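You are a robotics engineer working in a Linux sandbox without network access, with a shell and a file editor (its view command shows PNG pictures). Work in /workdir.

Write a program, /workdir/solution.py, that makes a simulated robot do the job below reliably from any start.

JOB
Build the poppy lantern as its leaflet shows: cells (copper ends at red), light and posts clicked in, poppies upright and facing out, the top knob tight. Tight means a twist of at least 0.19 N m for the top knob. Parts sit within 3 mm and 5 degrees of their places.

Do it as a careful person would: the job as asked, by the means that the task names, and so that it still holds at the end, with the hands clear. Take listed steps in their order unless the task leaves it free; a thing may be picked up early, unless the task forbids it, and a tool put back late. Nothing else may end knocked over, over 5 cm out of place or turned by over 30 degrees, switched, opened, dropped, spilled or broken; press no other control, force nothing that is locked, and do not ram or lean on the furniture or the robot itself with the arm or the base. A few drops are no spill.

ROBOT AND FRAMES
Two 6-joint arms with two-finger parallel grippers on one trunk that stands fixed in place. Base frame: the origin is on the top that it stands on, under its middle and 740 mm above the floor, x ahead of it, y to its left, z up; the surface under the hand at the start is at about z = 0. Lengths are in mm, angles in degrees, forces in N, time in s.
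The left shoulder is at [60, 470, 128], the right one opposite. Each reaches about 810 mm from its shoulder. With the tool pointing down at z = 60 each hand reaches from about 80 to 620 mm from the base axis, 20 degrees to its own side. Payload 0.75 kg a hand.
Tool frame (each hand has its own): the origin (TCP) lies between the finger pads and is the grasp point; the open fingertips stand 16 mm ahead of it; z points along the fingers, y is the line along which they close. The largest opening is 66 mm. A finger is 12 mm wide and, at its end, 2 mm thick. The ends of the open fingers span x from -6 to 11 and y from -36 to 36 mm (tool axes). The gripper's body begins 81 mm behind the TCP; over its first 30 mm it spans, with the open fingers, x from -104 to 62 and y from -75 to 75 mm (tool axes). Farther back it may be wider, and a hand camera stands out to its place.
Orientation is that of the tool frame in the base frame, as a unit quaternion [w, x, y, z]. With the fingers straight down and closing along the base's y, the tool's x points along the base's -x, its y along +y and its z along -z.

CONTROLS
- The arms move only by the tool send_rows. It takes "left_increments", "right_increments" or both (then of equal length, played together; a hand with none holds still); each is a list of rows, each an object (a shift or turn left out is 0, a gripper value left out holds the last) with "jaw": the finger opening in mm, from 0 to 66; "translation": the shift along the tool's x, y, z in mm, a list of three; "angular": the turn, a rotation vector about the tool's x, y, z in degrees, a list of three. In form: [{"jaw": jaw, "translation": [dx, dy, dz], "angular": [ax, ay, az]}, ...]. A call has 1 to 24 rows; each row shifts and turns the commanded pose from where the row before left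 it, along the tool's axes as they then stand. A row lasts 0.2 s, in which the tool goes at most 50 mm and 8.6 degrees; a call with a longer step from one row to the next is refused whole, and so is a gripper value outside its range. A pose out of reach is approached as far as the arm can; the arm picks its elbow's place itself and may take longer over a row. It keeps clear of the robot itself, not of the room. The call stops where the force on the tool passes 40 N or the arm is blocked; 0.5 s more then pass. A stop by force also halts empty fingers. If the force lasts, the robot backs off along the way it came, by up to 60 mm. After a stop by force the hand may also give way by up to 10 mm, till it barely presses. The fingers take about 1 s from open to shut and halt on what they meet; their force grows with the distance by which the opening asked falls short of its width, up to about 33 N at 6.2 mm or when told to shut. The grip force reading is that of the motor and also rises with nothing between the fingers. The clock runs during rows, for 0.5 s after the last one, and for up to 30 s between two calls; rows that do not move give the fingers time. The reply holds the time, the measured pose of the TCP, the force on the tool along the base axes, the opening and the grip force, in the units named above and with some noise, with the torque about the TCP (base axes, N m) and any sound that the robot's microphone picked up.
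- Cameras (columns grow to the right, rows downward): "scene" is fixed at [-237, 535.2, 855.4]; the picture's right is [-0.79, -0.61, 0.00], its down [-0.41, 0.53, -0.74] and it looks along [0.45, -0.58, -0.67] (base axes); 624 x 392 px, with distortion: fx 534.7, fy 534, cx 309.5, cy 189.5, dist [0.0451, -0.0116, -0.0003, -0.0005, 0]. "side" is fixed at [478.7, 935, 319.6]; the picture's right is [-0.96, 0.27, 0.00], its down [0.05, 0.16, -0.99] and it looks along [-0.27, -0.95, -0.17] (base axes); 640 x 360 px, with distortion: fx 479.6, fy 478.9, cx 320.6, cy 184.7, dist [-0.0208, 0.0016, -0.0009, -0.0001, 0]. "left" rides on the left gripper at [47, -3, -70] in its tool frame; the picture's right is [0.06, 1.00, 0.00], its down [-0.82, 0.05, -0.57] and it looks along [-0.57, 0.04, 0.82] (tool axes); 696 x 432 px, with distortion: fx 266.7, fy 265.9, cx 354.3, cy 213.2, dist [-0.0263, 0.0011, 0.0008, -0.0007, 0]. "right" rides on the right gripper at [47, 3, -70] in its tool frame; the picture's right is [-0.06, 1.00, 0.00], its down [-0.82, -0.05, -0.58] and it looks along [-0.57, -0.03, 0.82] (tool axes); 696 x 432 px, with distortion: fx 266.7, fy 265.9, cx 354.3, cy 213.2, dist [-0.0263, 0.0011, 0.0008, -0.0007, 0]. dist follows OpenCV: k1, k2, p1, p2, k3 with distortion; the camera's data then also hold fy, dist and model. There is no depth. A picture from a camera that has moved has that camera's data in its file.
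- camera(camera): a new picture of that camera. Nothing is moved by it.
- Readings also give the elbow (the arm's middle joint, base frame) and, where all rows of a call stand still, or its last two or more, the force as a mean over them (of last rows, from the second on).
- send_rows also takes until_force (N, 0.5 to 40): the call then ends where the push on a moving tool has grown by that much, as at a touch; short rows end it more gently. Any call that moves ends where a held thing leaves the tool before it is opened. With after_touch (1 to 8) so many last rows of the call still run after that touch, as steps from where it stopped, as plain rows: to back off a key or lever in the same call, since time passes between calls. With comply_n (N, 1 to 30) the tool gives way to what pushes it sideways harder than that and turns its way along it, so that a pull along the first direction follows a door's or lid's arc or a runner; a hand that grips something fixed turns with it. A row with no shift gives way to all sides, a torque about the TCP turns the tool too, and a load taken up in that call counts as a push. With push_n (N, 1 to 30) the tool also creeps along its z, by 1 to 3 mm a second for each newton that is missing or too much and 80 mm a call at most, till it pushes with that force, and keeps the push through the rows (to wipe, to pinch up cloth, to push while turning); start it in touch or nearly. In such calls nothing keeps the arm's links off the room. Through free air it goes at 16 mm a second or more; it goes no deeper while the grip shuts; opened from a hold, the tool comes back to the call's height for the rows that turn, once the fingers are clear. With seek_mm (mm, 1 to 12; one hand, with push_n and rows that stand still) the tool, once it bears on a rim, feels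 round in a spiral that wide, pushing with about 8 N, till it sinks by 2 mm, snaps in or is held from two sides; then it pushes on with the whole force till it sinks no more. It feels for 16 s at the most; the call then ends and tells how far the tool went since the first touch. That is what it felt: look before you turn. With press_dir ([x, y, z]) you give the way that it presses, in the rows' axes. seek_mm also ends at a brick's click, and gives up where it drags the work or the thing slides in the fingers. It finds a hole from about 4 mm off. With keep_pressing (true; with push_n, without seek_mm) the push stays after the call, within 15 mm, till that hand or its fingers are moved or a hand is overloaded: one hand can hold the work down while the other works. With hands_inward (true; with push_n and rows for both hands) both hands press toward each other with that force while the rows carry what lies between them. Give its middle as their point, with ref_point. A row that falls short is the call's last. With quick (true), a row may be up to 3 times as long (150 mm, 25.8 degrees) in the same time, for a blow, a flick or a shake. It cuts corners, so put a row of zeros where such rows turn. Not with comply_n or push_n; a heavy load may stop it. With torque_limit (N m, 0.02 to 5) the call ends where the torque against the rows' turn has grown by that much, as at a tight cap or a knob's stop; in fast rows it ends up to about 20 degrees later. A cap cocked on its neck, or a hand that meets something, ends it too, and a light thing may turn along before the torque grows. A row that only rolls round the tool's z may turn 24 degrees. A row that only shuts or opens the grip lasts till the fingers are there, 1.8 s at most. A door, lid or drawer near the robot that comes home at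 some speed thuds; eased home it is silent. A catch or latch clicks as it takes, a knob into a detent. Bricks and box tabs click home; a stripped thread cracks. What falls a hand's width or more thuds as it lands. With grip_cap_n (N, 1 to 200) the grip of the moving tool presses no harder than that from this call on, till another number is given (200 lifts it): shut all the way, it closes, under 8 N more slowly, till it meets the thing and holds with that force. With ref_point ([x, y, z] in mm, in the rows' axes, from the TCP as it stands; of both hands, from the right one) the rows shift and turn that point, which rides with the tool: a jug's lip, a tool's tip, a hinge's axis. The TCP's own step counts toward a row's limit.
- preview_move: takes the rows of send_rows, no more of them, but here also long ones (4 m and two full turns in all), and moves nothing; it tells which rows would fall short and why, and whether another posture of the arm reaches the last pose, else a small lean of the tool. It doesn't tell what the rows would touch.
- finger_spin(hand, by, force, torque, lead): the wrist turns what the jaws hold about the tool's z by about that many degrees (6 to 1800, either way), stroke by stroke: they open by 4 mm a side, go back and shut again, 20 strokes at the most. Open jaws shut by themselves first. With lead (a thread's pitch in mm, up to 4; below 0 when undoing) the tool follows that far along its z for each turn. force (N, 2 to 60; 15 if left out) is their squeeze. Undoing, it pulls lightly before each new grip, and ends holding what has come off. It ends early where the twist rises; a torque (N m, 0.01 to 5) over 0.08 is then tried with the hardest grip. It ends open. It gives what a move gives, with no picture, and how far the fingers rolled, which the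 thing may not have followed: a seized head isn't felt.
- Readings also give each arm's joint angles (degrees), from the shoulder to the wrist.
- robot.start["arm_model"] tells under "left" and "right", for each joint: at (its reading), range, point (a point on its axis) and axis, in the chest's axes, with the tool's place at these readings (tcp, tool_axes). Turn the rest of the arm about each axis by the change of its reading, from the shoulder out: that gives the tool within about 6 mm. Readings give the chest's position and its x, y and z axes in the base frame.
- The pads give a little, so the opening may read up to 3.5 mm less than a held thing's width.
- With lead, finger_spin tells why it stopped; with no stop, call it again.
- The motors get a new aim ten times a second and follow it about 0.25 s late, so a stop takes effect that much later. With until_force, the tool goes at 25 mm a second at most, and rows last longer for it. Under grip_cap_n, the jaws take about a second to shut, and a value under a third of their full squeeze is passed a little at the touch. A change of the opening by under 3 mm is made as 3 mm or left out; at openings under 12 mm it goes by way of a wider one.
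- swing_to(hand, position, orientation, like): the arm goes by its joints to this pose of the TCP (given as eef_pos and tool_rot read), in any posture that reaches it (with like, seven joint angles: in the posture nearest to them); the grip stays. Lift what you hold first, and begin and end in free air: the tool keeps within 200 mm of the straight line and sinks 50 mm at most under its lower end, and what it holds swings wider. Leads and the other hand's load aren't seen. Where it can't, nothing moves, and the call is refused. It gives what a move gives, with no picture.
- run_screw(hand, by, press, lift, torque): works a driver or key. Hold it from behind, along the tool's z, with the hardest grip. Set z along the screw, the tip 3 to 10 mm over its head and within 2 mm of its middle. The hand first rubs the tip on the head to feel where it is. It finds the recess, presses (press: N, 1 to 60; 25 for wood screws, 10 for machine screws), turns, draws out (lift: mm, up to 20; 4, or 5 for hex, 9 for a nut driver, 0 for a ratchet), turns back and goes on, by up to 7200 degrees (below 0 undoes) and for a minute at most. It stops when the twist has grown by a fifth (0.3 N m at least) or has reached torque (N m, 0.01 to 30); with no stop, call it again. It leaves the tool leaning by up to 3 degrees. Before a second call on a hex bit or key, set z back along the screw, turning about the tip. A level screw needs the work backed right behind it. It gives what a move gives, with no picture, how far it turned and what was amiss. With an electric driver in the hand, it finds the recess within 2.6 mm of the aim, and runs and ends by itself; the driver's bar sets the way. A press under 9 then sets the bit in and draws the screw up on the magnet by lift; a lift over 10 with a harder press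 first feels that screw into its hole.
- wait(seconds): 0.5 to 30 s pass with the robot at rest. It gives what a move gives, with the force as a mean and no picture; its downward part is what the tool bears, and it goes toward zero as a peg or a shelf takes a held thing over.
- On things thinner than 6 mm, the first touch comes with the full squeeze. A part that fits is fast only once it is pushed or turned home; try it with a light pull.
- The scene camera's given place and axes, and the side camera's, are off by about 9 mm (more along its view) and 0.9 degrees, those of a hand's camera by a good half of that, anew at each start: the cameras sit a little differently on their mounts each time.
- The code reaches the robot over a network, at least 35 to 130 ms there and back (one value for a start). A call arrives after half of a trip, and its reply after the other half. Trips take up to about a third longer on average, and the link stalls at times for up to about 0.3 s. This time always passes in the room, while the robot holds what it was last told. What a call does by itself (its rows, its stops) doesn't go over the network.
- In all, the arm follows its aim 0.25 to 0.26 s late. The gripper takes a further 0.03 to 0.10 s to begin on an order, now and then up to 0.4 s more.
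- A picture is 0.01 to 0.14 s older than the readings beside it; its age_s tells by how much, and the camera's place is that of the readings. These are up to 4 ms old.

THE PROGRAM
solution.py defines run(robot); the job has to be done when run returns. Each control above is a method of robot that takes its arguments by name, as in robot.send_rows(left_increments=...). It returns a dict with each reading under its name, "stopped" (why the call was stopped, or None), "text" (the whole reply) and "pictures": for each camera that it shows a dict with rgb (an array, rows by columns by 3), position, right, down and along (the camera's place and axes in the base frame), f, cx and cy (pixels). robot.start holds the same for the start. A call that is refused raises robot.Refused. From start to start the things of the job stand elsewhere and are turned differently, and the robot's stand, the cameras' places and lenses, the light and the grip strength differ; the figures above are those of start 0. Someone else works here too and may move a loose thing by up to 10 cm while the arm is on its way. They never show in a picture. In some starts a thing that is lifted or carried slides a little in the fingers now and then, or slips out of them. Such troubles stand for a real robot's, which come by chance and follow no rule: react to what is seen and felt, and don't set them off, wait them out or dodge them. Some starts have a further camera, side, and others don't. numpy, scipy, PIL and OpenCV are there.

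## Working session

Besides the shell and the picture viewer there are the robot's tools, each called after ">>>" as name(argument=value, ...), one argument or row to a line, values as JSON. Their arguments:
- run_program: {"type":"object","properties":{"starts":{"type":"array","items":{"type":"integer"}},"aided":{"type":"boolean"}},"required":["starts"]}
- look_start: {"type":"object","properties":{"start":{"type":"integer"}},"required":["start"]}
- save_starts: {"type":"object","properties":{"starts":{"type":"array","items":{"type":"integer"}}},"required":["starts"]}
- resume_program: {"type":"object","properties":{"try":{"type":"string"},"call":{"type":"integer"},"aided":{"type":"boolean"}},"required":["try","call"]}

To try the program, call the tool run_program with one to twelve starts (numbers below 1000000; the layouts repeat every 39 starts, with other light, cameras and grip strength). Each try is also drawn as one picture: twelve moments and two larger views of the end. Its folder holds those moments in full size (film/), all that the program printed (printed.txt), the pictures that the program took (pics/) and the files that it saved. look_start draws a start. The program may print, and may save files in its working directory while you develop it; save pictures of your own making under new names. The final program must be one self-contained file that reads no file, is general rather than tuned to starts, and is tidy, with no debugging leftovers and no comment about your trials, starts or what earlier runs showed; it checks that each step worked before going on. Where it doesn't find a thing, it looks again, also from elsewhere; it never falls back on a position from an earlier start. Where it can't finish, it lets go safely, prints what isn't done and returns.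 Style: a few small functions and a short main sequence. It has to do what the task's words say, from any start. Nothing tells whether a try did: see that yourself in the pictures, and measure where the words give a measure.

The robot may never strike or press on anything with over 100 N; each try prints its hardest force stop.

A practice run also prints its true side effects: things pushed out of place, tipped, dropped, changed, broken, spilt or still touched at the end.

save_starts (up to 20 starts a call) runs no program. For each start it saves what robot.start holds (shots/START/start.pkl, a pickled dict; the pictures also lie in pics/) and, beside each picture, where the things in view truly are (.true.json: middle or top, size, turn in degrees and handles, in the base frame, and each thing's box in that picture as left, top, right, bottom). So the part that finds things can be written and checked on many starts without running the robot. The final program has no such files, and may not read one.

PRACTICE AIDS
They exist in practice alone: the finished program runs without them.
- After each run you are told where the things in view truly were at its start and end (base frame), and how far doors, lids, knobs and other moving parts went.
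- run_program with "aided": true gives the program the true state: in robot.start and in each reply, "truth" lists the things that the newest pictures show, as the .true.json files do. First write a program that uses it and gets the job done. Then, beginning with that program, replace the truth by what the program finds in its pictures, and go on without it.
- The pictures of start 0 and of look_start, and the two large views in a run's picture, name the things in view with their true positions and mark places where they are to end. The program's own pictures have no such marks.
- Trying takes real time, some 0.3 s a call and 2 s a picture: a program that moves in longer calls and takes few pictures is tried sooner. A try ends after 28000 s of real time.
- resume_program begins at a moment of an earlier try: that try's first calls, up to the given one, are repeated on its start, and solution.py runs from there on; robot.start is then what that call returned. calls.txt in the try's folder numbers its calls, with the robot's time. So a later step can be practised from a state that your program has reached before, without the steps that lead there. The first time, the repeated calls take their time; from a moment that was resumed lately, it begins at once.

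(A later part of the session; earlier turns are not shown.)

```bash
cd /workdir && cat src/d_shapes.py src/e_vision.py
```

```text
# ---------------------------------------------------------------- shapes

QUARTERS = [turn('z', angle) for angle in (0, 90, 180, 270)]


def block(x, y, z):
    return np.array(list(itertools.product(x, y, z)), float)


def ring(radius, z, sides=24):
    a = np.arange(sides) * 2 * np.pi / sides
    return np.c_[radius * np.cos(a), radius * np.sin(a), np.full(sides, z)]


def lathe(*profile, sides=24):
    return np.vstack([ring(radius, z, sides) for radius, z in profile])


def square(half, z):
    return apply(turn('z', 45), ring(half * 2 ** .5, z, 4))


def slab(half, bottom, top):
    return block((-half, half), (-half, half), (bottom, top))


def fourfold(points, x=0, y=0):
    return [apply(Q @ shift(x, y), points) for Q in QUARTERS]


def hull_edges(points):
    """The planes of a convex solid, and its edges with the normals of their two faces."""
    hull = ConvexHull(points)
    normals, edges = hull.equations[:, :3], []
    for i, (corners, neighbours) in enumerate(zip(hull.simplices, hull.neighbors)):
        edges += [(*points[np.delete(corners, k)], normals[i], normals[j])
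                  for k, j in enumerate(neighbours) if j > i and normals[i] @ normals[j] < .9999]
    return np.unique(hull.equations.round(5), axis=0), edges


class Kind:
    """The shape of a thing: convex solids, lines on them (a polyline and its face's normal), and faint bumps."""

    def __init__(self, name, solids, lines=(), bumps=(), step=2.):
        self.name, self.solids, self.lines = name, solids, lines
        self.planes, edges = zip(*map(hull_edges, solids))
        edges += ([(a, b, n, n) for line, n in lines for a, b in zip(line, line[1:])],)
        rows = []
        for k, group in enumerate(edges):
            for a, b, n1, n2 in group:
                count = max(1, int(norm(b - a) / step))
                rows += [np.r_[a + (b - a) * (i + .5) / count, (b - a) / count, n1, n2, k] for i in range(count)]
        rows = np.array(rows)
        drawn = rows[:, 12] == len(solids)
        for k, planes in enumerate(self.planes):
            buried = (rows[:, :3] @ planes[:, :3].T + planes[:, 3]).max(1) < .05
            keep = drawn | ~buried | (rows[:, 12] == k)
            rows, drawn = rows[keep], drawn[keep]
        self.points, self.pieces, self.left, self.right = np.split(rows[:, :12], 4, 1)
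        self.drawn, self.sharp = drawn, (self.left * self.right).sum(1) < .7
        self.boxes = [((s.max(0) + s.min(0)) / 2, np.ptp(s, axis=0) / 2) for s in (*solids, *bumps)]
        corners = np.vstack(solids)
        self.middle, self.half = (corners.max(0) + corners.min(0)) / 2, np.ptp(corners, axis=0) / 2
        self.bottom, radius = corners[:, 2].min(), min(self.half.min(), 8)
        fill = block(*(np.linspace(radius - h, h - radius, int(np.ceil(h / 12 + .3))) for h in self.half))
        self.balls = np.c_[fill + self.middle, np.full(len(fill), radius)]

    def hides(self, eye, points, grow=-.15):
        """Which points this shape covers for the eye."""
        hidden = np.zeros(len(points), bool)
        for planes in self.planes:
            a = planes[:, :3] @ eye + planes[:, 3] - grow
            b = points @ planes[:, :3].T + planes[:, 3] - grow
            t = a / np.where(a == b, 1e-9, a - b)
            enters = np.where(a > 0, np.where(b < 0, t, 2), 0).max(1)
            leaves = np.where((a <= 0) & (b > 0), t, 1).min(1)
            hidden |= enters < leaves
        return hidden

    def outline(self, eye):
        """The indices of the edge points that the eye sees."""
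        toward = eye - self.points
        left, right = (toward * self.left).sum(1) > 0, (toward * self.right).sum(1) > 0
        facing = (toward * self.left).sum(1) > .4 * norm(toward, axis=1)
        i = np.flatnonzero((left != right) | (left & self.sharp) | (facing & self.drawn))
        return i[~self.hides(eye, self.points[i])]


def openings(loops):
    return [(np.vstack([loop, loop[:1]]), UP) for loop in loops]


ALONG_X = turn('y', 90)
POST_SOCKETS = (-58.5, -19.5, 19.5, 58.5)
RACK_SLOTS = (-54, -18, 18, 54)

BASE = Kind('base', [slab(62, 0, 26)] + [block((x - 1.6, x + 1.6), (y - 7.7, y + 7.7), (25, 40))
                                          for x in (-27.7, 27.7) for y in (-26, 26)],
            openings(fourfold(square(5.25, 26), 46, 46) + [square(6.6, 26)]),
            [block((x - 2.5, x + 2.5), (y - 10.5, y + 10.5), (26, 35)) for x in (-20, 20) for y in (-26, 26)])
CELL = Kind('cell', [apply(ALONG_X, lathe((7, -24.5), (7, 24.3)))],
            [(apply(ALONG_X, ring(7.01, 8.4)[[k - 1, k]]), apply(ALONG_X, ring(1, 0, 48)[2 * k - 1]))
             for k in range(24)])
CHIP = np.array([(9.7, -1.8, -2.5), (9.7, 1.8, -2.5), (9.7, 1.8, 2.5), (9.7, -1.8, 2.5), (9.7, -1.8, -2.5)])
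STICK = Kind('light stick', [lathe((9, 8), (9, 58.7), (7.8, 59.8)), lathe((10.5, 0), (10.5, 12)), slab(6, -11.8, 1)],
             [(apply(turn('z', a) @ shift(z=z + .3), CHIP), turn('z', a)[:3, 0])
              for a in range(0, 360, 45) for z in (20, 30, 40, 50)])
POST = Kind('post', fourfold(np.vstack([block((2.2, 8), (2.2, 8), (0, 90)), block((4, 8), (4, 8), (95.3,))]))
            + [slab(4, 0, 94.5), slab(4.9, -12, 1), lathe((3.55, 92), (3.55, 101.8), (2, 103.3), sides=16)])
PANE = Kind('pane', [block((-1.5, 1.5), (-41, 41), (0, 92))])
FRAME = Kind('top frame', [slab(56.1, 0, 8), lathe((10, 6), (10, 24.3)), lathe((2.8, 23), (2.8, 47.5), sides=12)],
             openings(fourfold(ring(4.3, 8, 12), 46, 46) + fourfold(square(16.7, 8), 21.5, 21.5)))
ROOF = Kind('roof', [np.vstack([slab(61, 0, 6.6), [(0, 0, 27.3)]]), lathe((14, 10), (14, 35.6))],
            openings([ring(3.7, 35.6, 12)]))
KNOB = Kind('knob', [lathe((12.2, 0), (12.2, 12), sides=8),
                     lathe((12, 11), (13.3, 17.2), (12.8, 21), (7.8, 27), (.5, 31), sides=8)])
STAND = Kind('stand', [block((-110, 19.5), (-74.7, 74.7), (0, 4.5))]
             + [slab(8.3, 4, 19) + (0, y, 0) for y in POST_SOCKETS],
             bumps=[slab(10, 4, 19) + (-68, -45, 0)]
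             + [block((x - 10.5, x + 10.5), (y - 2.5, y + 2.5), (4, 15)) for x in (-88, -48) for y in (16, 54)])
RACK = Kind('rack', [block((-67.5, 67.5), (-50, 50), (0, 5))]
            + [block((x - 5.3, x + 5.3), (-45.5, 45.5), (4, 19)) for x in RACK_SLOTS],
            openings([square(1, 19) * (2.6, 43, 1) + (x, 0, 0) for x in RACK_SLOTS]))
LEAFLET = Kind('leaflet', [block((0, 3), (-211, 211), (0, 294))], step=6)
WALL = Kind('wall', [block((-500, 900), (-80, 0), (0, 900))], step=999)


FINGERTIP = 3, 0, 10
TIP = np.vstack([block((-1.3, 9), (0, 1.7), (16,)), block((-12.5, 14.9), (2.8, 14.8), (-14,))]) + (0, OPEN / 2, 0)
TIPS = Kind('open fingertips', [TIP, TIP * (1, -1, 1)])


@functools.cache
def hand_kind(width):
    finger = np.vstack([block((-1.5, 8.8), (0, 1.7), (15,)), block((-21, 19), (4.9, 24.4), (-37,)),
                        block((-25, 27), (6, 30), (-45, -62))]) + (0, width / 2, 0)
    return Kind('hand', [finger, finger * (1, -1, 1), block((-104, 30), (-75, 75), (-200, -78))], step=50)


def assembly(parts):
    """One shape made of these (kind, pose) pairs."""
    return Kind('assembly', [apply(T, solid) for kind, T in parts for solid in kind.solids],
                [(apply(T, line), T[:3, :3] @ normal) for kind, T in parts for line, normal in kind.lines], step=3)


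class Thing:
    """A thing of some kind at the pose T, maybe in a seat, and home once it is fitted for good.

    While it is held, grip is its pose in the tool frame. front sums up how surely the pictures show it
    the right way round; tries counts the failed attempts to fit it.
    """

    def __init__(self, kind, T, seat=None):
        self.kind, self.T, self.seat, self.grip = kind, T, seat, None
        self.home, self.front, self.tries = False, 0, 0

    def orient(self, evidence):
        """Turns the thing round if, with this evidence, its front seems to be at the back."""
        self.front += evidence
        if self.front < 0:
            self.front, self.T = -self.front, self.T @ QUARTERS[2]
            if self.seat:
                self.seat.place = self.seat.place @ QUARTERS[2]
            if self.grip is not None:
                self.grip = self.grip @ QUARTERS[2]

    @property
    def middle(self):
        return apply(self.T, self.kind.middle)


class Seat:
    """A place on a carrier, or on the table, into which a thing slides down by depth."""

    def __init__(self, carrier, place, depth=0):
        self.carrier, self.place, self.depth = carrier, place, depth

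    @property
    def T(self):
        return self.carrier.T @ self.place if self.carrier else self.place


# ---------------------------------------------------------------- pictures

LINEAR = (np.arange(256, dtype=np.float32) / 255) ** 2.2
COLOURS = 'red', 'blue', 'copper', 'yellow', 'wood', 'dark', 'pale'


def ramp(x, zero, one):
    return np.clip((x - zero) / (one - zero), 0, 1)


def sample(image, uv, way=cv2.INTER_LINEAR):
    uv = uv.astype(np.float32)
    return cv2.remap(image, uv[..., 0], uv[..., 1], way, borderMode=cv2.BORDER_REPLICATE)


class View:
    """A picture from a hand's camera."""

    def __init__(self, arm, picture):
        self.arm, self.rgb = arm, np.ascontiguousarray(picture['rgb'], np.uint8)
        self.focus = np.array([picture['f'], picture['fy']])
        self.centre, self.dist = np.array([picture['cx'], picture['cy']]), picture['dist']
        axes = Rotation.from_matrix(np.array([picture['right'], picture['down'], picture['along']]).T)
        self.reading = inverse(arm.hand, pose(axes.as_matrix(), picture['position']) @ inv(MOUNT[arm.hand]))
        self.fingers = hand_kind(round(arm.width))
        self.load = [(arm.load.kind, arm.load.grip)] if arm.load else []
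        self.place()

    def place(self):
        self.tool = forward(self.arm.hand, self.reading + self.arm.offsets)
        self.T = self.tool @ self.arm.mount

    def moved(self, tool):
        """The same camera on an open hand elsewhere, to tell what it would show."""
        view = copy.copy(self)
        view.tool, view.T, view.fingers, view.load = tool, tool @ self.arm.mount, hand_kind(OPEN), []
        return view

    @functools.lru_cache(4)
    def light(self):
        return cv2.LUT(self.rgb, LINEAR)

    def tones(self):
        return np.log(cv2.GaussianBlur(self.rgb.astype(np.float32), (0, 0), .7) + 4)

    def colours(self):
        """How much each pixel has of each of COLOURS, judged against the table's; last, where the sight is free."""
        r, g, b = np.moveaxis(self.tones() - self.arm.wood, 2, 0)
        r, b = r - g, b - g
        grey = ramp(r, -.04, -.1) * ramp(r, -.4, -.3) * ramp(b, .04, .12)
        free = np.ones(g.shape, np.float32)
        for solid in self.fingers.solids[:2] + [apply(grip, s) for kind, grip in self.load for s in kind.solids]:
            corners = self.pixels(apply(inv(self.arm.mount), solid))[0]
            cv2.fillConvexPoly(free, cv2.convexHull(corners.round().astype(np.int32)), 0)
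        colours = dict(red=ramp(r, .25, .5) * ramp(b, -.1, .05), blue=ramp(r, -.3, -.45),
                       copper=ramp(r, .06, .2) * ramp(b, -.05, -.2),
                       yellow=ramp(b + 1.5 * r, -.06, -.2) * ramp(r, .02, -.04) * ramp(g, -.2, .1),
                       wood=ramp(np.hypot(r, b), .14, .07) * ramp(g, -1.1, -.8),
                       dark=grey * ramp(g, -.1, -.35), pale=grey * ramp(g, -.3, 0))
        free = 255 * cv2.erode(free, np.ones((7, 7)))
        return np.dstack([(colours[name] * free).astype(np.uint8) for name in COLOURS] + [free.astype(np.uint8)])

    def colours_at(self, points):
        """The colours at a grid of points; all zero where they are not in the picture."""
        uv, inside = self.pixels(apply(inv(self.T), points))
        return sample(self.colours, uv) * (inside[..., None] / np.float32(255))

    def pixels(self, points):
        """The pixels of points in the camera's frame, and which of them lie in the picture."""
        x, y = (points[..., k] / np.maximum(points[..., 2], 1) for k in (0, 1))
        k1, k2, p1, p2, _ = self.dist
        r = np.minimum(x * x + y * y, 4)
        gain = 1 + r * (k1 + r * k2)
        uv = np.stack([x * gain + 2 * p1 * x * y + p2 * (r + 2 * x * x),
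                       y * gain + 2 * p2 * x * y + p1 * (r + 2 * y * y)], -1) * self.focus + self.centre
        inside = (points[..., 2] > 10) & (uv > 3).all(-1) & (uv < np.array(self.rgb.shape[1::-1]) - 4).all(-1)
        return uv, inside

    def clear(self, points, things, sought=None):
        """Which points neither these things hide, nor the hand, nor its load, unless that is what is sought."""
        free = np.ones(len(points), bool)
        hand = [] if sought is TIPS else [(self.fingers, self.tool)]
        load = [(kind, self.tool @ grip) for kind, grip in self.load if kind is not sought]
        for kind, T in hand + load + [(t.kind, t.T) for t in things]:
            eye, local = apply(inv(T), self.T[:3, 3]), apply(inv(T), points)
            free &= ~kind.hides(eye, local, .8 if kind is self.fingers else -.3)
        return free

    def outline(self, kind, T, things):
        """Where a thing's edges should show: pixels, normals, weights, and their shift per twist of the thing."""
        seen = inv(self.T) @ T
        i = kind.outline(inv(seen)[:3, 3])
        i = i[self.pixels(apply(seen, kind.points[i]))[1]]
        i = i[self.clear(apply(T, kind.points[i]), things, kind)]
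        points = apply(seen, kind.points[i])
        uv = self.pixels(points)[0]
        along = self.pixels(apply(seen, kind.points[i] + .1 * kind.pieces[i]))[0] - uv
        length = norm(along, axis=1) + 1e-9
        normal = along[:, ::-1] * (1, -1) / length[:, None]
        across = np.c_[normal, -(normal * points[:, :2]).sum(1) / points[:, 2]] * self.focus[0] / points[:, 2:]
        across = across @ seen[:3, :3]
        return uv, normal, np.minimum(1, length / .3), np.c_[across, np.radians(np.cross(kind.points[i], across))]

    def worth(self, kind, T, spread, things):
        """How much the picture can tell of a thing's pose."""
        _, _, weight, moves = self.outline(kind, T, things)
        moves = moves @ motions(spread).T
        return np.linalg.slogdet(np.eye(len(spread)) + moves.T * weight @ moves / 200)[1]

    def edges(self, uv, normal, reach):
        """At which offsets along each normal the picture has edges, and how clear they are, from 0 to 1."""
        t = np.arange(-reach - 1, reach + 1.01, .5)
        line, along = uv[:, None] + t[:, None] * normal[:, None], normal[:, None, ::-1] * (1, -1)
        profile = sum(sample(self.light(), line + k * along, cv2.INTER_CUBIC) for k in (-1, 0, 1)) / 3
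        slope = norm(profile[:, 3:] - profile[:, :-3], axis=2)
        level = norm(profile[:, 4:-1] + profile[:, 1:-4], axis=2) / 2
        before, here, after = slope[:, :-2], slope[:, 1:-1], slope[:, 2:]
        peak = (here > before) & (here >= after)
        offset = t[2:-3] + .25 + .25 * peak * (before - after) / np.where(peak, before - 2 * here + after, -1)
        strength = (here / (.06 * (level + .002) ** .6)) ** 3
        return offset, peak * strength / (1 + strength)


def motions(spread):
    """A spread, given for the six parts of a twist or as a list of twists, as such a list."""
    return np.diag(spread) if np.ndim(spread) == 1 else spread


class Fit:
    """The pose at which a shape's edges best match those in some pictures.

    spread is how far the guess may be off, in its own frame; slack is how far each camera's pose may be.
    """

    def __init__(self, kind, guess, spread, views, things=(), reaches=(8, 4, 2.5), slack=.5):
        prior = np.diag(np.tile(slack * np.array([1, 1, 1, .5, .5, .5]), 1 + len(views)) ** -2.)
        prior[:6, :6] = np.linalg.inv(motions(spread).T @ motions(spread))
        x = np.zeros(len(prior))
        self.T, self.score, self.seen, self.sure = guess, 0, 0, prior[:6, :6]
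        for reach in reaches:
            parts = []
            for k, view in enumerate(views):
                own = slice(6 + 6 * k, 12 + 6 * k)
                uv, normal, weight, moves = view.outline(kind, guess @ twist(x[:6]) @ twist(x[own]), things)
                if len(uv) > 5:
                    J = np.zeros((len(uv), len(x)))
                    J[:, :6] = J[:, own] = moves
                    parts.append((J, weight, *view.edges(uv, normal, reach)))
            if not parts:
                return
            J, weight, offset, strength = map(np.concatenate, zip(*parts))
            step = np.zeros(len(x))
            for blur in np.geomspace(reach / 2, max(.5, reach / 8), 8):
                near = strength * np.exp(-.5 * ((offset - (J @ step)[:, None]) / blur) ** 2)
                found = near.sum(1) + 1e-9
                pull = weight * found / (found + .25)
                weighted = J.T * pull / (2 * blur) ** 2
                H = weighted @ J + prior
                step = np.linalg.solve(H, weighted @ ((near * offset).sum(1) / found) - prior @ x)
            x += step
        self.T, self.score, self.seen = guess @ twist(x[:6]), pull.sum() / weight.sum(), weight.sum()
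        self.sure = np.linalg.inv(np.linalg.inv(H)[:6, :6])

    @property
    def merit(self):
        """How far the share of edges found lies beyond chance."""
        return (self.score - .35) * self.seen ** .5
```

```bash
cd /workdir && cat src/f_find.py src/g_calibrate.py
```

```text
# ---------------------------------------------------------------- finding things

def span(low, high, count):
    return np.linspace(low, high, count)


def fence(half_x, half_y, z, count=5):
    points = block(span(-half_x, half_x, count), span(-half_y, half_y, count), (z,))
    return points[(np.abs(points[:, :2]) == (half_x, half_y)).any(1)]


class Look:
    """How a thing at rest shows: (colour, weight, points) about its place on the table.

    period is the turn after which it looks the same; rests are the poses it may have about that place;
    spread is how far it may be from one of them.
    """

    def __init__(self, kind, probes, period, spread, rests=(np.eye(4),)):
        self.kind, self.probes, self.period, self.spread, self.rests = kind, probes, period, spread, rests


FLAT = 3, 3, .5, .3, .3, 4
LOOKS = {look.kind: look for look in [
    Look(BASE, [('dark', .8, block(span(-54, 54, 6), span(-54, 54, 6), (26,))), ('dark', -.8, fence(73, 73, 26)),
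                ('red', .4, block((27.7,), (-29, -23, 23, 29), (36,)))], 360, FLAT),
    Look(FRAME, [('dark', 1, np.vstack([fence(47, 47, 6), ring(26, 6, 4)])), ('dark', -.6, square(23, 6)),
                 ('dark', -.6, fence(66, 66, 6))], 90, FLAT),
    Look(ROOF, [('red', 1, block(span(-54, 54, 5), span(-54, 54, 5), (6,))), ('red', -1, fence(69, 69, 6))], 90, FLAT),
    Look(KNOB, [('dark', .6, ring(7, 16, 8)), ('dark', .4, ring(2, 26, 4)), ('dark', -1, ring(22, 16, 12))], 1,
         (3, 3, .5, .3, .3, 10), [turn('z', a) for a in (0, 15, 30)]),
    Look(CELL, [('blue', .6, block(span(-20, 4, 5), (-3, 3), (10,))), ('copper', .5, block((13, 20), (-3, 3), (10,))),
                ('blue', -.6, block((-16, 0), (-14, 14), (10,)))], 360, (3, 3, 3, .01, 6, 4),
         [shift(z=7), shift(z=14)]),
    Look(STICK, [('yellow', 1.5, block(span(-18, 18, 6), (-4, 4), (16,))),
                 ('pale', .4, block(span(-24, 24, 7), (0,), (10,))),
                 ('yellow', -1, np.vstack([block((-33, 33), (0,), (16,)), block((-10, 10), (-16, 16), (16,))]))],
         180, (3, 3, 3, 4, 5, 12), [shift(z=z) @ turn('y', lie) @ turn('z', a) @ shift(z=-35)
                                    for z in (10, 15) for lie in (-91, 91) for a in (0, 22, 45, 67)]),
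    Look(POST, [('red', 1, block(span(-52, 38, 9), (-3, 3), (12,))), ('red', -1, block(span(-40, 40, 5), (-17, 17), (12,)))],
         180, (5, 3, 5, 2, 2, 2), [shift(z=7.5) @ turn('y', lie) @ shift(z=-47) for lie in (-90, 90)]),
    Look(STAND, [('pale', 1, block(span(-102, -22, 4), span(-66, 66, 5), (6,))),
                 ('pale', -1, fence(74, 84, 6) - (45, 0, 0)), ('red', .3, block((0,), POST_SOCKETS, (60,)))], 360, FLAT),
    Look(RACK, [('pale', .3, fence(64, 45, 6)), ('pale', 1, block(RACK_SLOTS, (-34, 0, 34), (95,))),
                ('wood', -1, fence(60, 42, 6)), ('pale', -.5, fence(85, 62, 6)),
                ('pale', -.7, block((-72, -36, 0, 36, 72), (-34, 34), (95,)))], 180, FLAT),
    Look(LEAFLET, [('pale', 1, block((9,), span(-204, 204, 15), (6,))), ('pale', -1, block((-8,), span(-190, 190, 9), (6,))),
                   ('pale', -.3, block((6,), (-220, 220), (6,)))], 360, (3, 5, 1, .3, 1, 2), [turn('y', 25)])]}


class Chart:
    """The colours that some pictures agree on, over a part of the table."""
    CELL, RIM = 3, 75

    def __init__(self, views, low, high):
        self.views, self.layers = views, {}
        axes = [np.arange(a - self.CELL * self.RIM, b + self.CELL * self.RIM, self.CELL) for a, b in zip(low, high)]
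        self.grid = np.dstack(np.meshgrid(*axes, 0., indexing='ij'))
        self.places = self.grid[self.RIM:-self.RIM, self.RIM:-self.RIM]

    def layer(self, colour, z):
        if z not in self.layers:
            points, total = self.grid + (0, 0, z), 0
            for view in self.views:
                near = 9e4 / ((points - view.T[:3, 3]) ** 2).sum(2, keepdims=True)
                total = total + view.colours_at(points) * np.minimum(near, 2).astype(np.float32)
            self.layers[z] = np.moveaxis(total[..., :-1] / (total[..., -1:] + .02), 2, 0).copy()
        return self.layers[z][COLOURS.index(colour)]

    def places_like(self, look, count):
        """The best matching places for a look, as (score, pose on the table)."""
        rows, columns = self.places.shape[:2]
        best, yaws = np.full((rows, columns), -9, np.float32), np.zeros((rows, columns))
        for yaw in range(0, look.period, 4):
            score = np.zeros_like(best)
            for colour, weight, points in look.probes:
                cells = (apply(turn('z', yaw), points)[:, :2] / self.CELL).round().astype(int) + self.RIM
                score += weight / len(points) * sum(self.layer(colour, z)[i:i + rows, j:j + columns]
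                                                    for (i, j), z in zip(cells, points[:, 2]))
            yaws[score > best] = yaw
            best = np.maximum(best, score)
        peaks = np.argwhere(best == ndimage.maximum_filter(best, 9))
        peaks = sorted(map(tuple, peaks), key=lambda at: -best[at])[:count]
        return [(best[at], shift(*self.places[at]) @ turn('z', yaws[at])) for at in peaks]


def table_tone(views):
    """The colour of the table in these pictures: the commonest one on it."""
    points = block(span(80, 440, 40), span(-450, 200, 60), (0,))
    tones = []
    for view in views:
        uv, inside = view.pixels(apply(inv(view.T), points))
        tones.append(sample(view.tones(), uv[None])[0, inside & view.clear(points, ())])
    tones = np.vstack(tones)
    hue = tones[:, ::2] - tones[:, 1:2]
    warm = hue[:, 0] - hue[:, 1] > .2
    return np.median(tones[warm & (norm(hue - np.median(hue[warm], 0), axis=1) < .08)], 0)


def best_views(kind, T, views, things, count=4):
    """The pictures that show most of a shape."""
    return sorted(views, key=lambda view: -view.outline(kind, T, things)[2].sum())[:count]


def best_fit(kind, guesses, spread, views, things=(), shaken=0, **options):
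    """The best fit from these guesses, each also shaken a few times by its spread."""
    rng, ways = np.random.default_rng(0), motions(spread)
    guesses = [*guesses] + [T @ twist(rng.normal(0, .6, len(ways)) @ ways) for T in guesses for _ in range(shaken)]
    return max((Fit(kind, T, spread, views, things, **options) for T in guesses),
               key=lambda fit: fit.merit)


def find(kind, chart, things, count=1, riders=()):
    """Up to count things of this kind in the chart's pictures, apart from those known; riders may stand on them."""
    look, found = LOOKS[kind], []
    for match, place in chart.places_like(look, count + 2):
        if match > .5:
            guesses = [place @ rest for rest in look.rests]
            blockers = things + [Thing(rider, place @ T) for rider, T in riders]
            views = best_views(kind, guesses[0], chart.views, blockers)
            fit = best_fit(kind, guesses, look.spread, views, blockers, shaken=8 // len(guesses))
            found += [(match + fit.score, Thing(kind, fit.T))] * int(fit.score > .46)
            log('  find', kind.name, match, fit.score, fit.T[:3, 3]) if kind not in (LEAFLET,) else 0  #dev
    chosen = []
    for merit, thing in sorted(found, key=lambda pair: -pair[0]):
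        if merit > 1.05 and all(norm(thing.middle - t.middle) > 12 for t in things + chosen if t.kind is kind):
            chosen.append(thing)
    return chosen[:count]


def tint(view, colour, points, things):
    """How much of a colour a picture shows at these points, and how many of them it shows."""
    return view.colours_at(points[None])[0, view.clear(points, things)].sum(0)[[COLOURS.index(colour), -1]]


COPPER = block((13, 17, 21), (0,), (0,))
POPPY = block((0,), span(-14, 14, 5), span(50, 70, 5))


def facing(thing, views, things):
    """Above 0 where a cell's copper end or a pane's poppy shows at its +x, below 0 at its -x."""
    sums = np.full((2, 2), (0, 1.))
    for view, (side, half) in itertools.product(views, enumerate(QUARTERS[::2])):
        if thing.kind is PANE:
            toward = apply(inv(thing.T @ half), view.T[:3, 3]) - POPPY.mean(0)
            sums[side] += tint(view, 'red', apply(thing.T, POPPY), things) * max(0, toward[0] / norm(toward) - .15)
        elif thing.kind is CELL:
            sums[side] += tint(view, 'copper', apply(thing.T @ half, COPPER), things)
    front, back = (sums[:, 0] + .3) / sums[:, 1]
    return front - back


def table_edge(chart):
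    """The y at which the table ends on the right."""
    x, y = chart.grid[:, 0, 0], chart.grid[0, :, 1]
    wood = chart.layer('wood', 0)[(x > 200) & (x < 480)].mean(0)
    return y[np.argmin(np.cumsum(wood[y < -450] - .25))]


# ---------------------------------------------------------------- calibration

TABLE = (-30, -620), (600, 260)
JOINT_ERROR, MOUNT_ERROR = [1.5, 1.5, 1.5, 3, 3, 3], [5, 5, 5, .5, .5, .5]


def sight_base(view, near):
    """The base as one uncalibrated picture shows it, within 15 cm of a place."""
    chart = Chart([view], near[:2] - 150, near[:2] + 150)
    (_, place), = chart.places_like(LOOKS[BASE], 1)
    return best_fit(BASE, [place, place @ QUARTERS[1]], (6, 6, 10, 3, 3, 4), [view], shaken=2,
                    reaches=(14, 8, 4, 2.5), slack=.01)


def sight_tips(views):
    """The point between the open fingertips, in the frame of the camera that took these pictures."""
    fits = [best_fit(TIPS, [view.tool], (1.5, 2, 1.5, .3, .3, .3), [view], shaken=4, slack=.01) for view in views]
    return np.median([apply(inv(view.T) @ fit.T, FINGERTIP) for view, fit in zip(views, fits)], 0)


def adjust(arms, sights, tips, base):
    """Sets the arms' joint offsets and camera mounts so that all sights agree; returns the base's pose."""
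    terms = []
    for view, fit in sights:
        quarter = turn('z', 90 * round(heading((inv(base) @ fit.T)[:2, 0]) / 90))
        noise = np.linalg.inv(fit.sure) + np.diag([.2, .2, .2, .07, .07, .07]) ** 2
        terms.append((view, inv(fit.T) @ view.T, quarter, np.linalg.inv(np.linalg.cholesky(noise))))
    spread = np.r_[40, 40, 10, np.tile(JOINT_ERROR + MOUNT_ERROR, len(arms))]

    def misfit(x):
        for arm, own in zip(arms, x[3:].reshape(-1, 12)):
            arm.offsets, arm.mount = own[:6], MOUNT[arm.hand] @ twist(own[6:])
        T = base @ shift(*x[:2]) @ turn('z', x[2])
        for view, *_ in terms:
            view.place()
        return np.concatenate([W @ untwist(seen @ inv(view.T) @ T @ Q) for view, seen, Q, W in terms]
                              + [(apply(arm.mount, tip) - FINGERTIP) / (.5, .07, .7) for arm, tip in tips]
                              + [x / spread])

    x = least_squares(misfit, np.zeros(len(spread)), loss='soft_l1', x_scale=spread, max_nfev=25).x
    log('  misfit', norm(misfit(x)[:6 * len(terms)].reshape(-1, 6), axis=1).mean(), len(terms), [apply(arm.mount, tip) for arm, tip in tips], *[arm.offsets for arm in arms])  #dev
    misfit(x)
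    return base @ shift(*x[:2]) @ turn('z', x[2])


def calibrate(arms, views, base):
    """Calibrates the arms on pictures of the base; tells whether enough of them show it."""
    sights, tips = [(view, sight_base(view, base[:3, 3])) for view in views], []
    for _ in range(2):
        sights = [(view, fit) for view, fit in sights if fit.score > .58 and fit.seen > 100]
        if any(sum(view.arm is arm for view, _ in sights) < 6 for arm in arms):
            return False
        base = adjust(arms, sights, tips, base)
        for view in views:
            view.place()
        tips = [(arm, sight_tips([view for view in views if view.arm is arm])) for arm in arms]
        sights = [(view, Fit(BASE, base, (3, 3, 3, 1, 1, 1), [view], reaches=(10, 5, 2.5), slack=.01))
                  for view in views]
    return True
```

```bash
cd /workdir && cat src/h_bench.py src/i_plan.py
```

```text
# ---------------------------------------------------------------- moving about and looking

PARK = {'left': shift(300, 400, 300) @ DOWN, 'right': shift(320, -400, 290) @ DOWN}
SURVEY = {'right': [(330, -420, 90), (290, -300, 90), (340, -200, 90), (210, -90, 90), (180, -130, -90),
                    (340, -190, -90), (280, -280, -90)],
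          'left': [(330, 140, -90), (200, 80, -90), (280, 60, 90)]}
UNSEEN = Kind('unseen', [block((60, 700), (-400, 400), (0, 130)), block((200, 700), (-600, 600), (0, 130)),
                         block((530, 800), (-600, 700), (0, 280)), block((-400, 900), (-900, -560), (0, 900))], step=999)
BEYOND = Kind('beyond', [block((150, 800), (250, 800), (0, 70)), block((520, 800), (200, 800), (0, 280))], step=999)
SEATS = {(STAND, POST): [(shift(0, y, 19), 12) for y in POST_SOCKETS],
         (RACK, PANE): [(shift(x, 0, 5.5), 14) for x in RACK_SLOTS],
         (BASE, CELL): [(shift(0, y, 36) @ turn('y', -7), 15) for y in (-26, 26)],
         (BASE, STICK): [(shift(z=26.5), 12)],
         (BASE, POST): [(Q @ shift(46, 46, 26), 12) for Q in QUARTERS],
         (BASE, PANE): [(Q @ shift(46, 0, 27), 102) for Q in QUARTERS],
         (BASE, FRAME): [(shift(z=120.4), 9)],
         (BASE, ROOF): [(shift(z=126.6), 27)],
         (BASE, KNOB): [(shift(z=167.5), 3)]}
COUNTS = {CELL: 2, STICK: 1, POST: 4, PANE: 4, FRAME: 1, ROOF: 1, KNOB: 1}
FAR = 3, 3, 1.5, .4, .4, 4
SPREADS = {BASE: FLAT, STAND: FAR, RACK: FAR, FRAME: FAR, ROOF: FAR, KNOB: (3, 3, 1.5, .3, .3, 10),
           CELL: (3, 3, 2, .01, 4, 4), STICK: (3, 3, 3, 4, 4, 12), POST: (1.5, 1.5, .7, .8, .8, 3),
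           PANE: (1, 1, .5, .4, 1.5, 1)}


def ground(thing):
    """Puts a cell or the stick that seems to be sunk in the table level onto it."""
    rest = {CELL: 7, STICK: 9.7}.get(thing.kind)
    if rest and thing.middle[2] < rest + 1.5:
        thing.T = shift(z=rest - .5 - thing.middle[2]) @ thing.T


def view_pose(point, distance, bearing, slope, roll, aside):
    """The tool pose whose camera sees a point from that bearing and slope, so many degrees aside of the tool's z."""
    return (shift(*point) @ turn('z', bearing) @ turn('y', slope) @ DOWN @ turn('z', roll) @ shift(z=-distance)
            @ turn('y', aside) @ shift(-47, 0, 70))


def travel(a, b):
    return norm((a - b) * (2, 1.5, 1.5, 1.2, 1.2, .5))


class Bench:
    """The two arms, and what is known of the things on the table."""

    def __init__(self, robot):
        self.robot, self.arms = robot, [Arm(robot, 'right'), Arm(robot, 'left')]
        self.things, self.rng, self.setbacks = [Thing(UNSEEN, np.eye(4))], np.random.default_rng(0), 0

    def other(self, arm):
        return self.arms[arm is self.arms[0]]

    def of_kind(self, kind):
        return [t for t in self.things if t.kind is kind]

    def besides(self, thing):
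        return [t for t in self.things if t is not thing]

    def empty_seats(self, kind, carriers, apart_from=None):
        seats = [Seat(carrier, place, depth) for carrier in self.things if carrier.kind in carriers
                 for place, depth in SEATS.get((carrier.kind, kind), ())]
        taken = [t.T[:3, 3] for t in self.of_kind(kind) if t is not apart_from]
        return [seat for seat in seats if all(norm(place - seat.T[:3, 3]) > 10 for place in taken)]

    def go(self, arm, T, yields=True):
        """Moves the tool to T through free space; the other arm makes way if need be and if it yields."""
        goal, other, body = arm.solve(T), self.other(arm), Space.body(arm.width, arm.load)
        if goal is None:
            raise Trouble('a place is out of reach')
        space = Space(arm, self.things, other)
        free = space.gap(goal, body) >= min(60 if yields else 25, Space(arm, self.things).gap(goal, body))
        way = space.route(goal, body) if free else None
        if way is None and not yields:
            return False
        if way is None:
            self.go(other, PARK[other.hand], yields=False)
            way = Space(arm, self.things, other).route(goal, body)
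        if way is None:
            raise Trouble(f'the {arm.hand} arm has no free way')
        arm.glide(way)
        return True

    def viewpoints(self, arm, point, count, distances, slopes, asides=(16, 16)):
        """Free tool poses, with their joint angles, from which the camera has the point in sight."""
        space, found = Space(arm, self.things, self.other(arm)), []
        body = Space.body(arm.width if arm.load else OPEN, arm.load)
        for _ in range(100 * count):
            T = view_pose(point, *self.rng.uniform(*np.transpose([distances, (-180, 180), slopes, (-60, 60), asides])))
            q = arm.solve(T)
            if q is not None and space.gap(q, body) > 25:
                eye = (T @ arm.mount)[:3, 3]
                if not any(t.kind.hides(apply(inv(t.T), eye), apply(inv(t.T), [point]))[0]
                           for t in self.things if t.kind is not UNSEEN):
                    found.append((T, q))
            if len(found) == count:
                break
        return found

    def look_from(self, arm, T):
        self.go(arm, T)
        return arm.peek()

    def overview(self, arm):
        views = [self.look_from(arm, shift(x, y, 270) @ turn('z', yaw) @ DOWN) for x, y, yaw in SURVEY[arm.hand]]
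        arm.wood = table_tone(views)
        return views

    def circle(self, arm, point, count=8):
        """Pictures of a point from postures that differ as much as they can."""
        choice = self.viewpoints(arm, point, 150, (200, 330), (0, 50))
        chosen = sorted(choice, key=lambda c: travel(c[1], arm.q))[:1]
        while len(chosen) < min(count, len(choice)):
            chosen.append(max(choice, key=lambda c: min(travel(c[1], q) for _, q in chosen)))
        return [self.look_from(arm, T) for T, _ in sorted(chosen, key=lambda c: -c[1][5])]

    def roam(self):
        """Pictures of the whole table, from places drawn afresh."""
        views = []
        for x, y in (360, -430), (170, -330), (360, -230), (170, -170), (330, -60), (170, 0), (360, 40), (250, 120):
            arm = self.arms[y >= 0]
            choice = self.viewpoints(arm, np.array([x, y, 0]), 6, (300, 400), (0, 40))
            if choice:
                views.append(self.look_from(arm, min(choice, key=lambda c: travel(c[1], arm.q))[0]))
        return views

    def park(self):
        for arm in sorted(self.arms, key=lambda arm: arm.T[2, 3]):
            if arm.adrift:
                arm.resync()
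            self.go(arm, PARK[arm.hand])

    def learn_arms(self):
        """Calibrates the arms on the base; returns the pictures that show the whole table."""
        views, close = [], []
        for attempt in range(3):
            for arm in self.arms:
                self.park()
                views += self.overview(arm)
                (_, base), = Chart([v for v in views if v.arm is self.arms[0]], *TABLE).places_like(LOOKS[BASE], 1)
                close += self.circle(arm, base[:3, 3] + 21 * UP)
            if calibrate(self.arms, views + close, base):
                return views
        raise Trouble('the cameras could not be calibrated')

    def riders(self, carrier):
        return [t for t in self.things if t.seat and t.seat.carrier is carrier]

    def fixtures(self, thing):
        """The parts that are fitted to a thing for good and show well."""
        return [t for t in self.riders(thing) if t.home and t.kind in (POST, FRAME, ROOF)]

    def shape(self, thing):
        parts = [(t.kind, t.seat.place) for t in self.fixtures(thing)]
        return assembly([(thing.kind, np.eye(4))] + parts) if parts else thing.kind

    def blockers(self, thing, viewer=None):
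        """What may hide a thing."""
        hands = [Thing(hand_kind(round(arm.width)), arm.T) for arm in self.arms if arm is not viewer]
        loads = [Thing(arm.load.kind, arm.T @ arm.load.grip) for arm in self.arms if arm.load not in (None, thing)]
        return [t for t in self.besides(thing) if t not in self.fixtures(thing)] + hands + loads

    def move(self, thing, T):
        for rider in self.riders(thing):
            rider.T = T @ inv(thing.T) @ rider.T
        thing.T = T

    def locate(self, thing, views, scale=1.):
        """Corrects a thing's pose by these pictures; tells whether they show it."""
        shape, spread, blockers = self.shape(thing), scale * np.array(SPREADS[thing.kind]), self.blockers(thing)
        guesses = [thing.T]
        if thing.kind is PANE and scale == 1:
            guesses += [thing.seat.T @ shift(x) @ turn('y', lean) for x in (-4, 0, 4) for lean in (-3, 0, 3)]
        fit = best_fit(shape, guesses, spread, views, blockers, shaken=8 // len(guesses))
        log('  locate', thing.kind.name, fit.score, fit.seen, untwist(inv(thing.T) @ fit.T))  #dev
        if fit.score < .62 and scale == 1:
            wide = best_fit(shape, [thing.T], spread * 3, views, blockers, shaken=24, reaches=(14, 8, 4, 2.5))
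            log('  wide', wide.score, wide.seen, untwist(inv(thing.T) @ wide.T))  #dev
            fit = wide if wide.score > fit.score + .04 and wide.seen > .7 * fit.seen else fit
        if fit.score < .5 or fit.seen < 20:
            return False
        self.move(thing, fit.T)
        ground(thing)
        return True

    def count(self, kind):
        return len(self.of_kind(kind) + [arm for arm in self.arms if arm.load and arm.load.kind is kind])

    def search_seats(self, kind, carriers, views):
        """Looks in the empty seats of these carriers for missing things of a kind."""
        found = []
        for seat in self.empty_seats(kind, carriers) if self.count(kind) < COUNTS[kind] else ():
            guesses = [seat.T @ turn('y', lean) for lean in ((-3, 0, 3) if kind is PANE else (0,))]
            near = best_views(kind, seat.T, views, self.things)
            fit = best_fit(kind, guesses, SPREADS[kind], near, self.things, shaken=2, reaches=(5, 3, 2.5))
            log('  seat', kind.name, seat.carrier.kind.name, fit.score, fit.seen)  #dev
            found += [(fit.score, Thing(kind, fit.T, seat))] * int(fit.score > .42)
        found = [thing for _, thing in sorted(found, key=lambda pair: -pair[0])][:COUNTS[kind] - self.count(kind)]
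        self.things += found
        return found

    def find_carrier(self, kind, chart):
        """Finds the base, the stand or the rack, which takes along what it carries."""
        for known in self.of_kind(kind):
            if not self.locate(known, best_views(kind, known.T, chart.views, self.besides(known))):
                riders = [(t.kind, t.seat.place) for t in self.riders(known)]
                for found in find(kind, chart, [], riders=riders):
                    twins = [found.T @ Q for Q in QUARTERS[::2 if kind is RACK else 4]]
                    self.move(known, max(twins, key=lambda T: T[:3, 0] @ known.T[:3, 0]))
        if not self.of_kind(kind):
            riders = [(PANE, place) for place, _ in SEATS.get((kind, PANE), ()) if kind is RACK]
            self.things += find(kind, chart, self.things, riders=riders)

    def take_stock(self, views):
        """Finds everything on the table anew."""
        chart = Chart(views, *TABLE)
        self.things = [t for t in self.things if t.kind not in (UNSEEN, *COUNTS) or t.seat and t.seat.carrier]
        if not self.things:
            self.things = [Thing(WALL, shift(y=table_edge(chart))), Thing(BEYOND, np.eye(4))]
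        for kind in BASE, STAND, RACK:
            self.find_carrier(kind, chart)
        if not self.of_kind(LEAFLET):
            self.things += find(LEAFLET, chart, self.things)
        self.search_seats(POST, (STAND,), views)
        panes = self.search_seats(PANE, (RACK,), views)
        poppies = [facing(pane, views, self.besides(pane)) for pane in panes]
        for pane, poppy in zip(panes, poppies):
            pane.orient(poppy + np.mean(poppies))
        for kind in ROOF, FRAME, KNOB, CELL, STICK, POST:
            if self.count(kind) < COUNTS[kind]:
                self.things += find(kind, chart, self.things, COUNTS[kind] - self.count(kind))
        for thing in self.things:
            ground(thing)
        for t in self.things: log(t.kind.name, t.middle, heading(t.T[:2, 0]), t.T[:3, 2], facing(t, views, self.besides(t))) if not t.home else 0  #dev
        keep('stock', views, self.things)  #dev

    def survey(self):
        """Calibrates the arms and looks till everything is found."""
        self.take_stock(self.learn_arms())
        for _ in range(3):
            if all(self.count(kind) == COUNTS.get(kind, 1) for kind in LOOKS) and self.count(PANE) == COUNTS[PANE]:
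                break
            self.rescan()
        if not self.of_kind(BASE):
            raise Trouble('the base was not found')

    def rescan(self):
        self.park()
        self.things.append(Thing(UNSEEN, np.eye(4)))
        self.take_stock(self.roam())


# ---------------------------------------------------------------- choosing grasps

LEANS = 0, -15, 15, -30, 30, -45, 45, -60, 60
LYING = turn('y', -90)
HOVER = 55
CLICK = 22


def turns(axis, angles):
    return [turn(axis, angle) for angle in angles]


def grasps(points, frames, leans, beyond, across=3):
    """Tool poses from above, the fingertips so far beyond a point, each with a cost; the first point is best."""
    return [(shift(*point) @ frame @ turn('y', lean) @ DOWN @ shift(-across, 0, beyond - 15 - abs(lean) / 30),
             norm(np.subtract(point, points[0])) / 8) for point in points for frame in frames for lean in leans]


class Part:
    """How a kind of thing is handled.

    dip is how far the fingers go down around it; twins are the turns that leave it the same;
    rests are its poses when it is set down on the table for a new grasp;
    press is the force with which it is felt into its seat; spin is how far it may turn about its z in the fingers.
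    """

    def __init__(self, kind, width, dip, grasps, twins, rests=(), press=0, spin=0):
        self.kind, self.width, self.dip, self.grasps, self.twins, self.rests = kind, width, dip, grasps, twins, rests
        self.press, self.spin, self.opening = press, spin, max(width + 11, 17)
        self.body = Space.body(self.opening)


def crosswise(rolls):
    return [turn('z', roll) @ inv(LYING) @ half for roll in rolls for half in QUARTERS[::2]]


EIGHTHS = turns('z', range(0, 360, 45))
PARTS = {part.kind: part for part in [
    Part(CELL, 14, 15, grasps(block((0, -6, 6, -12, 12), (0,), (0,)), QUARTERS[::2], LEANS[:7], 4.5),
         turns('x', (0, -11, 11, -22, 22, -33, 33)), [E @ shift(z=7) for E in EIGHTHS], CLICK),
    Part(STICK, 18, 19, grasps(block((0,), (0,), (42, 50, 30)), crosswise((0, -14, 14)), LEANS, 5.5),
         QUARTERS, [E @ shift(z=10) @ turn('y', -91.5) @ shift(z=-30) for E in EIGHTHS], CLICK, 8),
    Part(POST, 16, 34, grasps([(0, 0, 82)], QUARTERS[:1], LEANS, 11) + grasps([(0, 0, 66)], crosswise((0,)), LEANS, 5),
         QUARTERS, [E @ shift(z=8) @ LYING @ shift(z=-46) for E in EIGHTHS], CLICK),
    Part(PANE, 3, 22, grasps(block((0,), (0, -12, 12), (83,)), QUARTERS[1::2], LEANS, 10), QUARTERS[:1]),
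    Part(FRAME, 21, 25, grasps([(0, 0, 17)], turns('z', (0, 22, 45, 68)), LEANS[:7], 6), QUARTERS, QUARTERS[:1], 9, 2),
    Part(ROOF, 28, 16, grasps([(0, 0, 31)], turns('z', (0, 22, 45, 68)), LEANS[:7], 6), QUARTERS, QUARTERS[:1], 9, 2),
    Part(KNOB, 24, 25, grasps([(0, 0, 14.5)], [turn('z', 22.5)], LEANS, 7, 0), EIGHTHS, QUARTERS[:1])]}


def topside(thing):
    """The roll of a round thing that brings its upper side to +x, where its grasps come from."""
    return turn('z', heading(thing.T[2, :2]) if thing.kind is STICK else 0)


def strain(q, T):
    """How awkward a posture is: by the tool's lean, a stretched elbow and joints near their ends."""
    near = np.maximum(0, 15 - np.minimum(q - LOWEST, HIGHEST - q))
    return 6 * (1 + T[2, 2]) + max(0, 45 - q[2]) / 12 + near.sum() / 10 + abs(q[3]) / 90 + abs(q[5]) / 400


class Planner:
    """Finds the arm and the grasp that take a thing to a seat, if need be by way of another place."""

    def __init__(self, bench, thing):
        self.bench, self.thing, self.part = bench, thing, PARTS[thing.kind]
        self.spaces = {arm: Space(arm, bench.besides(thing)) for arm in bench.arms}
        self.spin = topside(thing)
        self.grasps = [self.spin @ G for G, _ in self.part.grasps]
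        self.extras = [extra for _, extra in self.part.grasps] + [0]
        self.holds = list(itertools.product(bench.arms, range(len(self.grasps))))

    def cost(self, arm, T, depth):
        """What it costs to come straight down to the tool pose T; infinite without reach or room."""
        way, gaps = [], []
        for z in 0, 8, self.part.dip, depth + 25, max(HOVER, depth + 30):
            way.append(arm.solve(shift(z=z) @ T))
            if way[-1] is None:
                return np.inf
        for q in way + [way[3] - RUN_UP]:
            gaps.append(self.spaces[arm].gap(q, self.part.body))
            if gaps[-1] < (2 if len(gaps) > 1 else -1):
                return np.inf
        return strain(way[0], T) + max(0, 1 - gaps[0]) + max(0, 8 - min(gaps[1:])) / 2

    def options(self, T, depth, holds):
        """For each hold (arm, grasp's index) that works with the thing at T: its cost and the best twin."""
        found = {}
        for arm, k in holds:
            cost, i = min((self.cost(arm, T @ S @ self.grasps[k], depth), i) for i, S in enumerate(self.part.twins))
            if cost < np.inf:
                found[arm, k] = cost + self.extras[k] / 2, self.part.twins[i]
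        return found

    def stations(self, drop):
        """Free places where the thing can be set down, or let go from that height: near each arm and between them."""
        kind, space = self.thing.kind, self.spaces[self.bench.arms[0]]
        seats = self.bench.empty_seats(kind, (BASE, RACK) if kind is PANE else (STAND,))
        if kind is PANE:
            return seats + [Seat(seat.carrier, seat.place @ QUARTERS[2], seat.depth) for seat in seats]
        spots, radius = block(span(130, 450, 17), span(-380, 160, 28), (drop,)), max(norm(kind.half[:2]), kind.half[2])
        room = np.array([space.clearance(np.array([[x, y, 5, radius]])) for x, y, _ in spots])
        chosen = {np.argmax(np.minimum(room, 45) - norm(spots - (x, y, 0), axis=1) / 6)
                  for x, y in ((230, -120), (330, -280), (200, 20))}
        return seats + [Seat(None, shift(*spots[k]) @ rest @ inv(self.spin), 10)
                        for k in chosen if room[k] > 8 for rest in self.part.rests]

    def detours(self, here, seats, drop):
        """The moves to a station, with what it costs to go on from there."""
        finish, moves = {}, []
        for seat in seats:
            for h, (cost, _) in self.options(seat.T, seat.depth, self.holds).items():
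                finish[h] = min(1.5 * cost, finish.get(h, np.inf))
        useful = sorted(here, key=lambda h: here[h][0])[:12] + sorted(finish, key=finish.get)[:20]
        for seat in self.stations(drop):
            there = self.options(seat.T, seat.depth, dict.fromkeys(useful))
            onward = min((there[h][0] + finish[h] for h in there if h in finish),
                         default=30 + norm(seat.T[:2, 3] - (250, -170)) / 20)
            moves += [(here[h][0] + there[h][0] + 4 + onward, h, seat, there[h][1]) for h in there if h in here]
        return moves

    def plan(self, seats):
        """The next move toward one of the seats: the arm, its grasp, where to, and the twin to put there.

        After setbacks the choice is varied; after every third failed try the thing is grasped anew.
        """
        thing, held = self.thing, self.thing.grip is not None
        if held:
            here = {(arm, len(self.grasps)): (0, np.eye(4)) for arm in self.bench.arms if arm.load is thing}
            self.grasps.append(inv(thing.grip))
        else:
            here = self.options(thing.T, thing.seat.depth if thing.seat else 0, self.holds)
        penalty = 1000 * (thing.tries % 4 == 3)
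        moves = [(here[h][0] + 1.5 * cost + penalty, h, seat, twin)
                 for seat in seats for h, (cost, twin) in self.options(seat.T, seat.depth, here).items()]
        if min((move[0] for move in moves), default=np.inf) > (14 if held else 10):
            drops = (0, 10, 20) if held and not moves else (0,)
            moves += next(filter(None, (self.detours(here, seats, drop) for drop in drops)), [])
        if not moves:
            raise Trouble(f'no grasp takes the {thing.kind.name} on')
        variety = min(5, thing.tries + self.bench.setbacks)
        cost, (arm, k), seat, twin = min(moves, key=lambda move: move[0] + variety * self.bench.rng.random())
        self.total = cost  #dev
        return arm, here[arm, k][1] @ self.grasps[k], seat, twin
```

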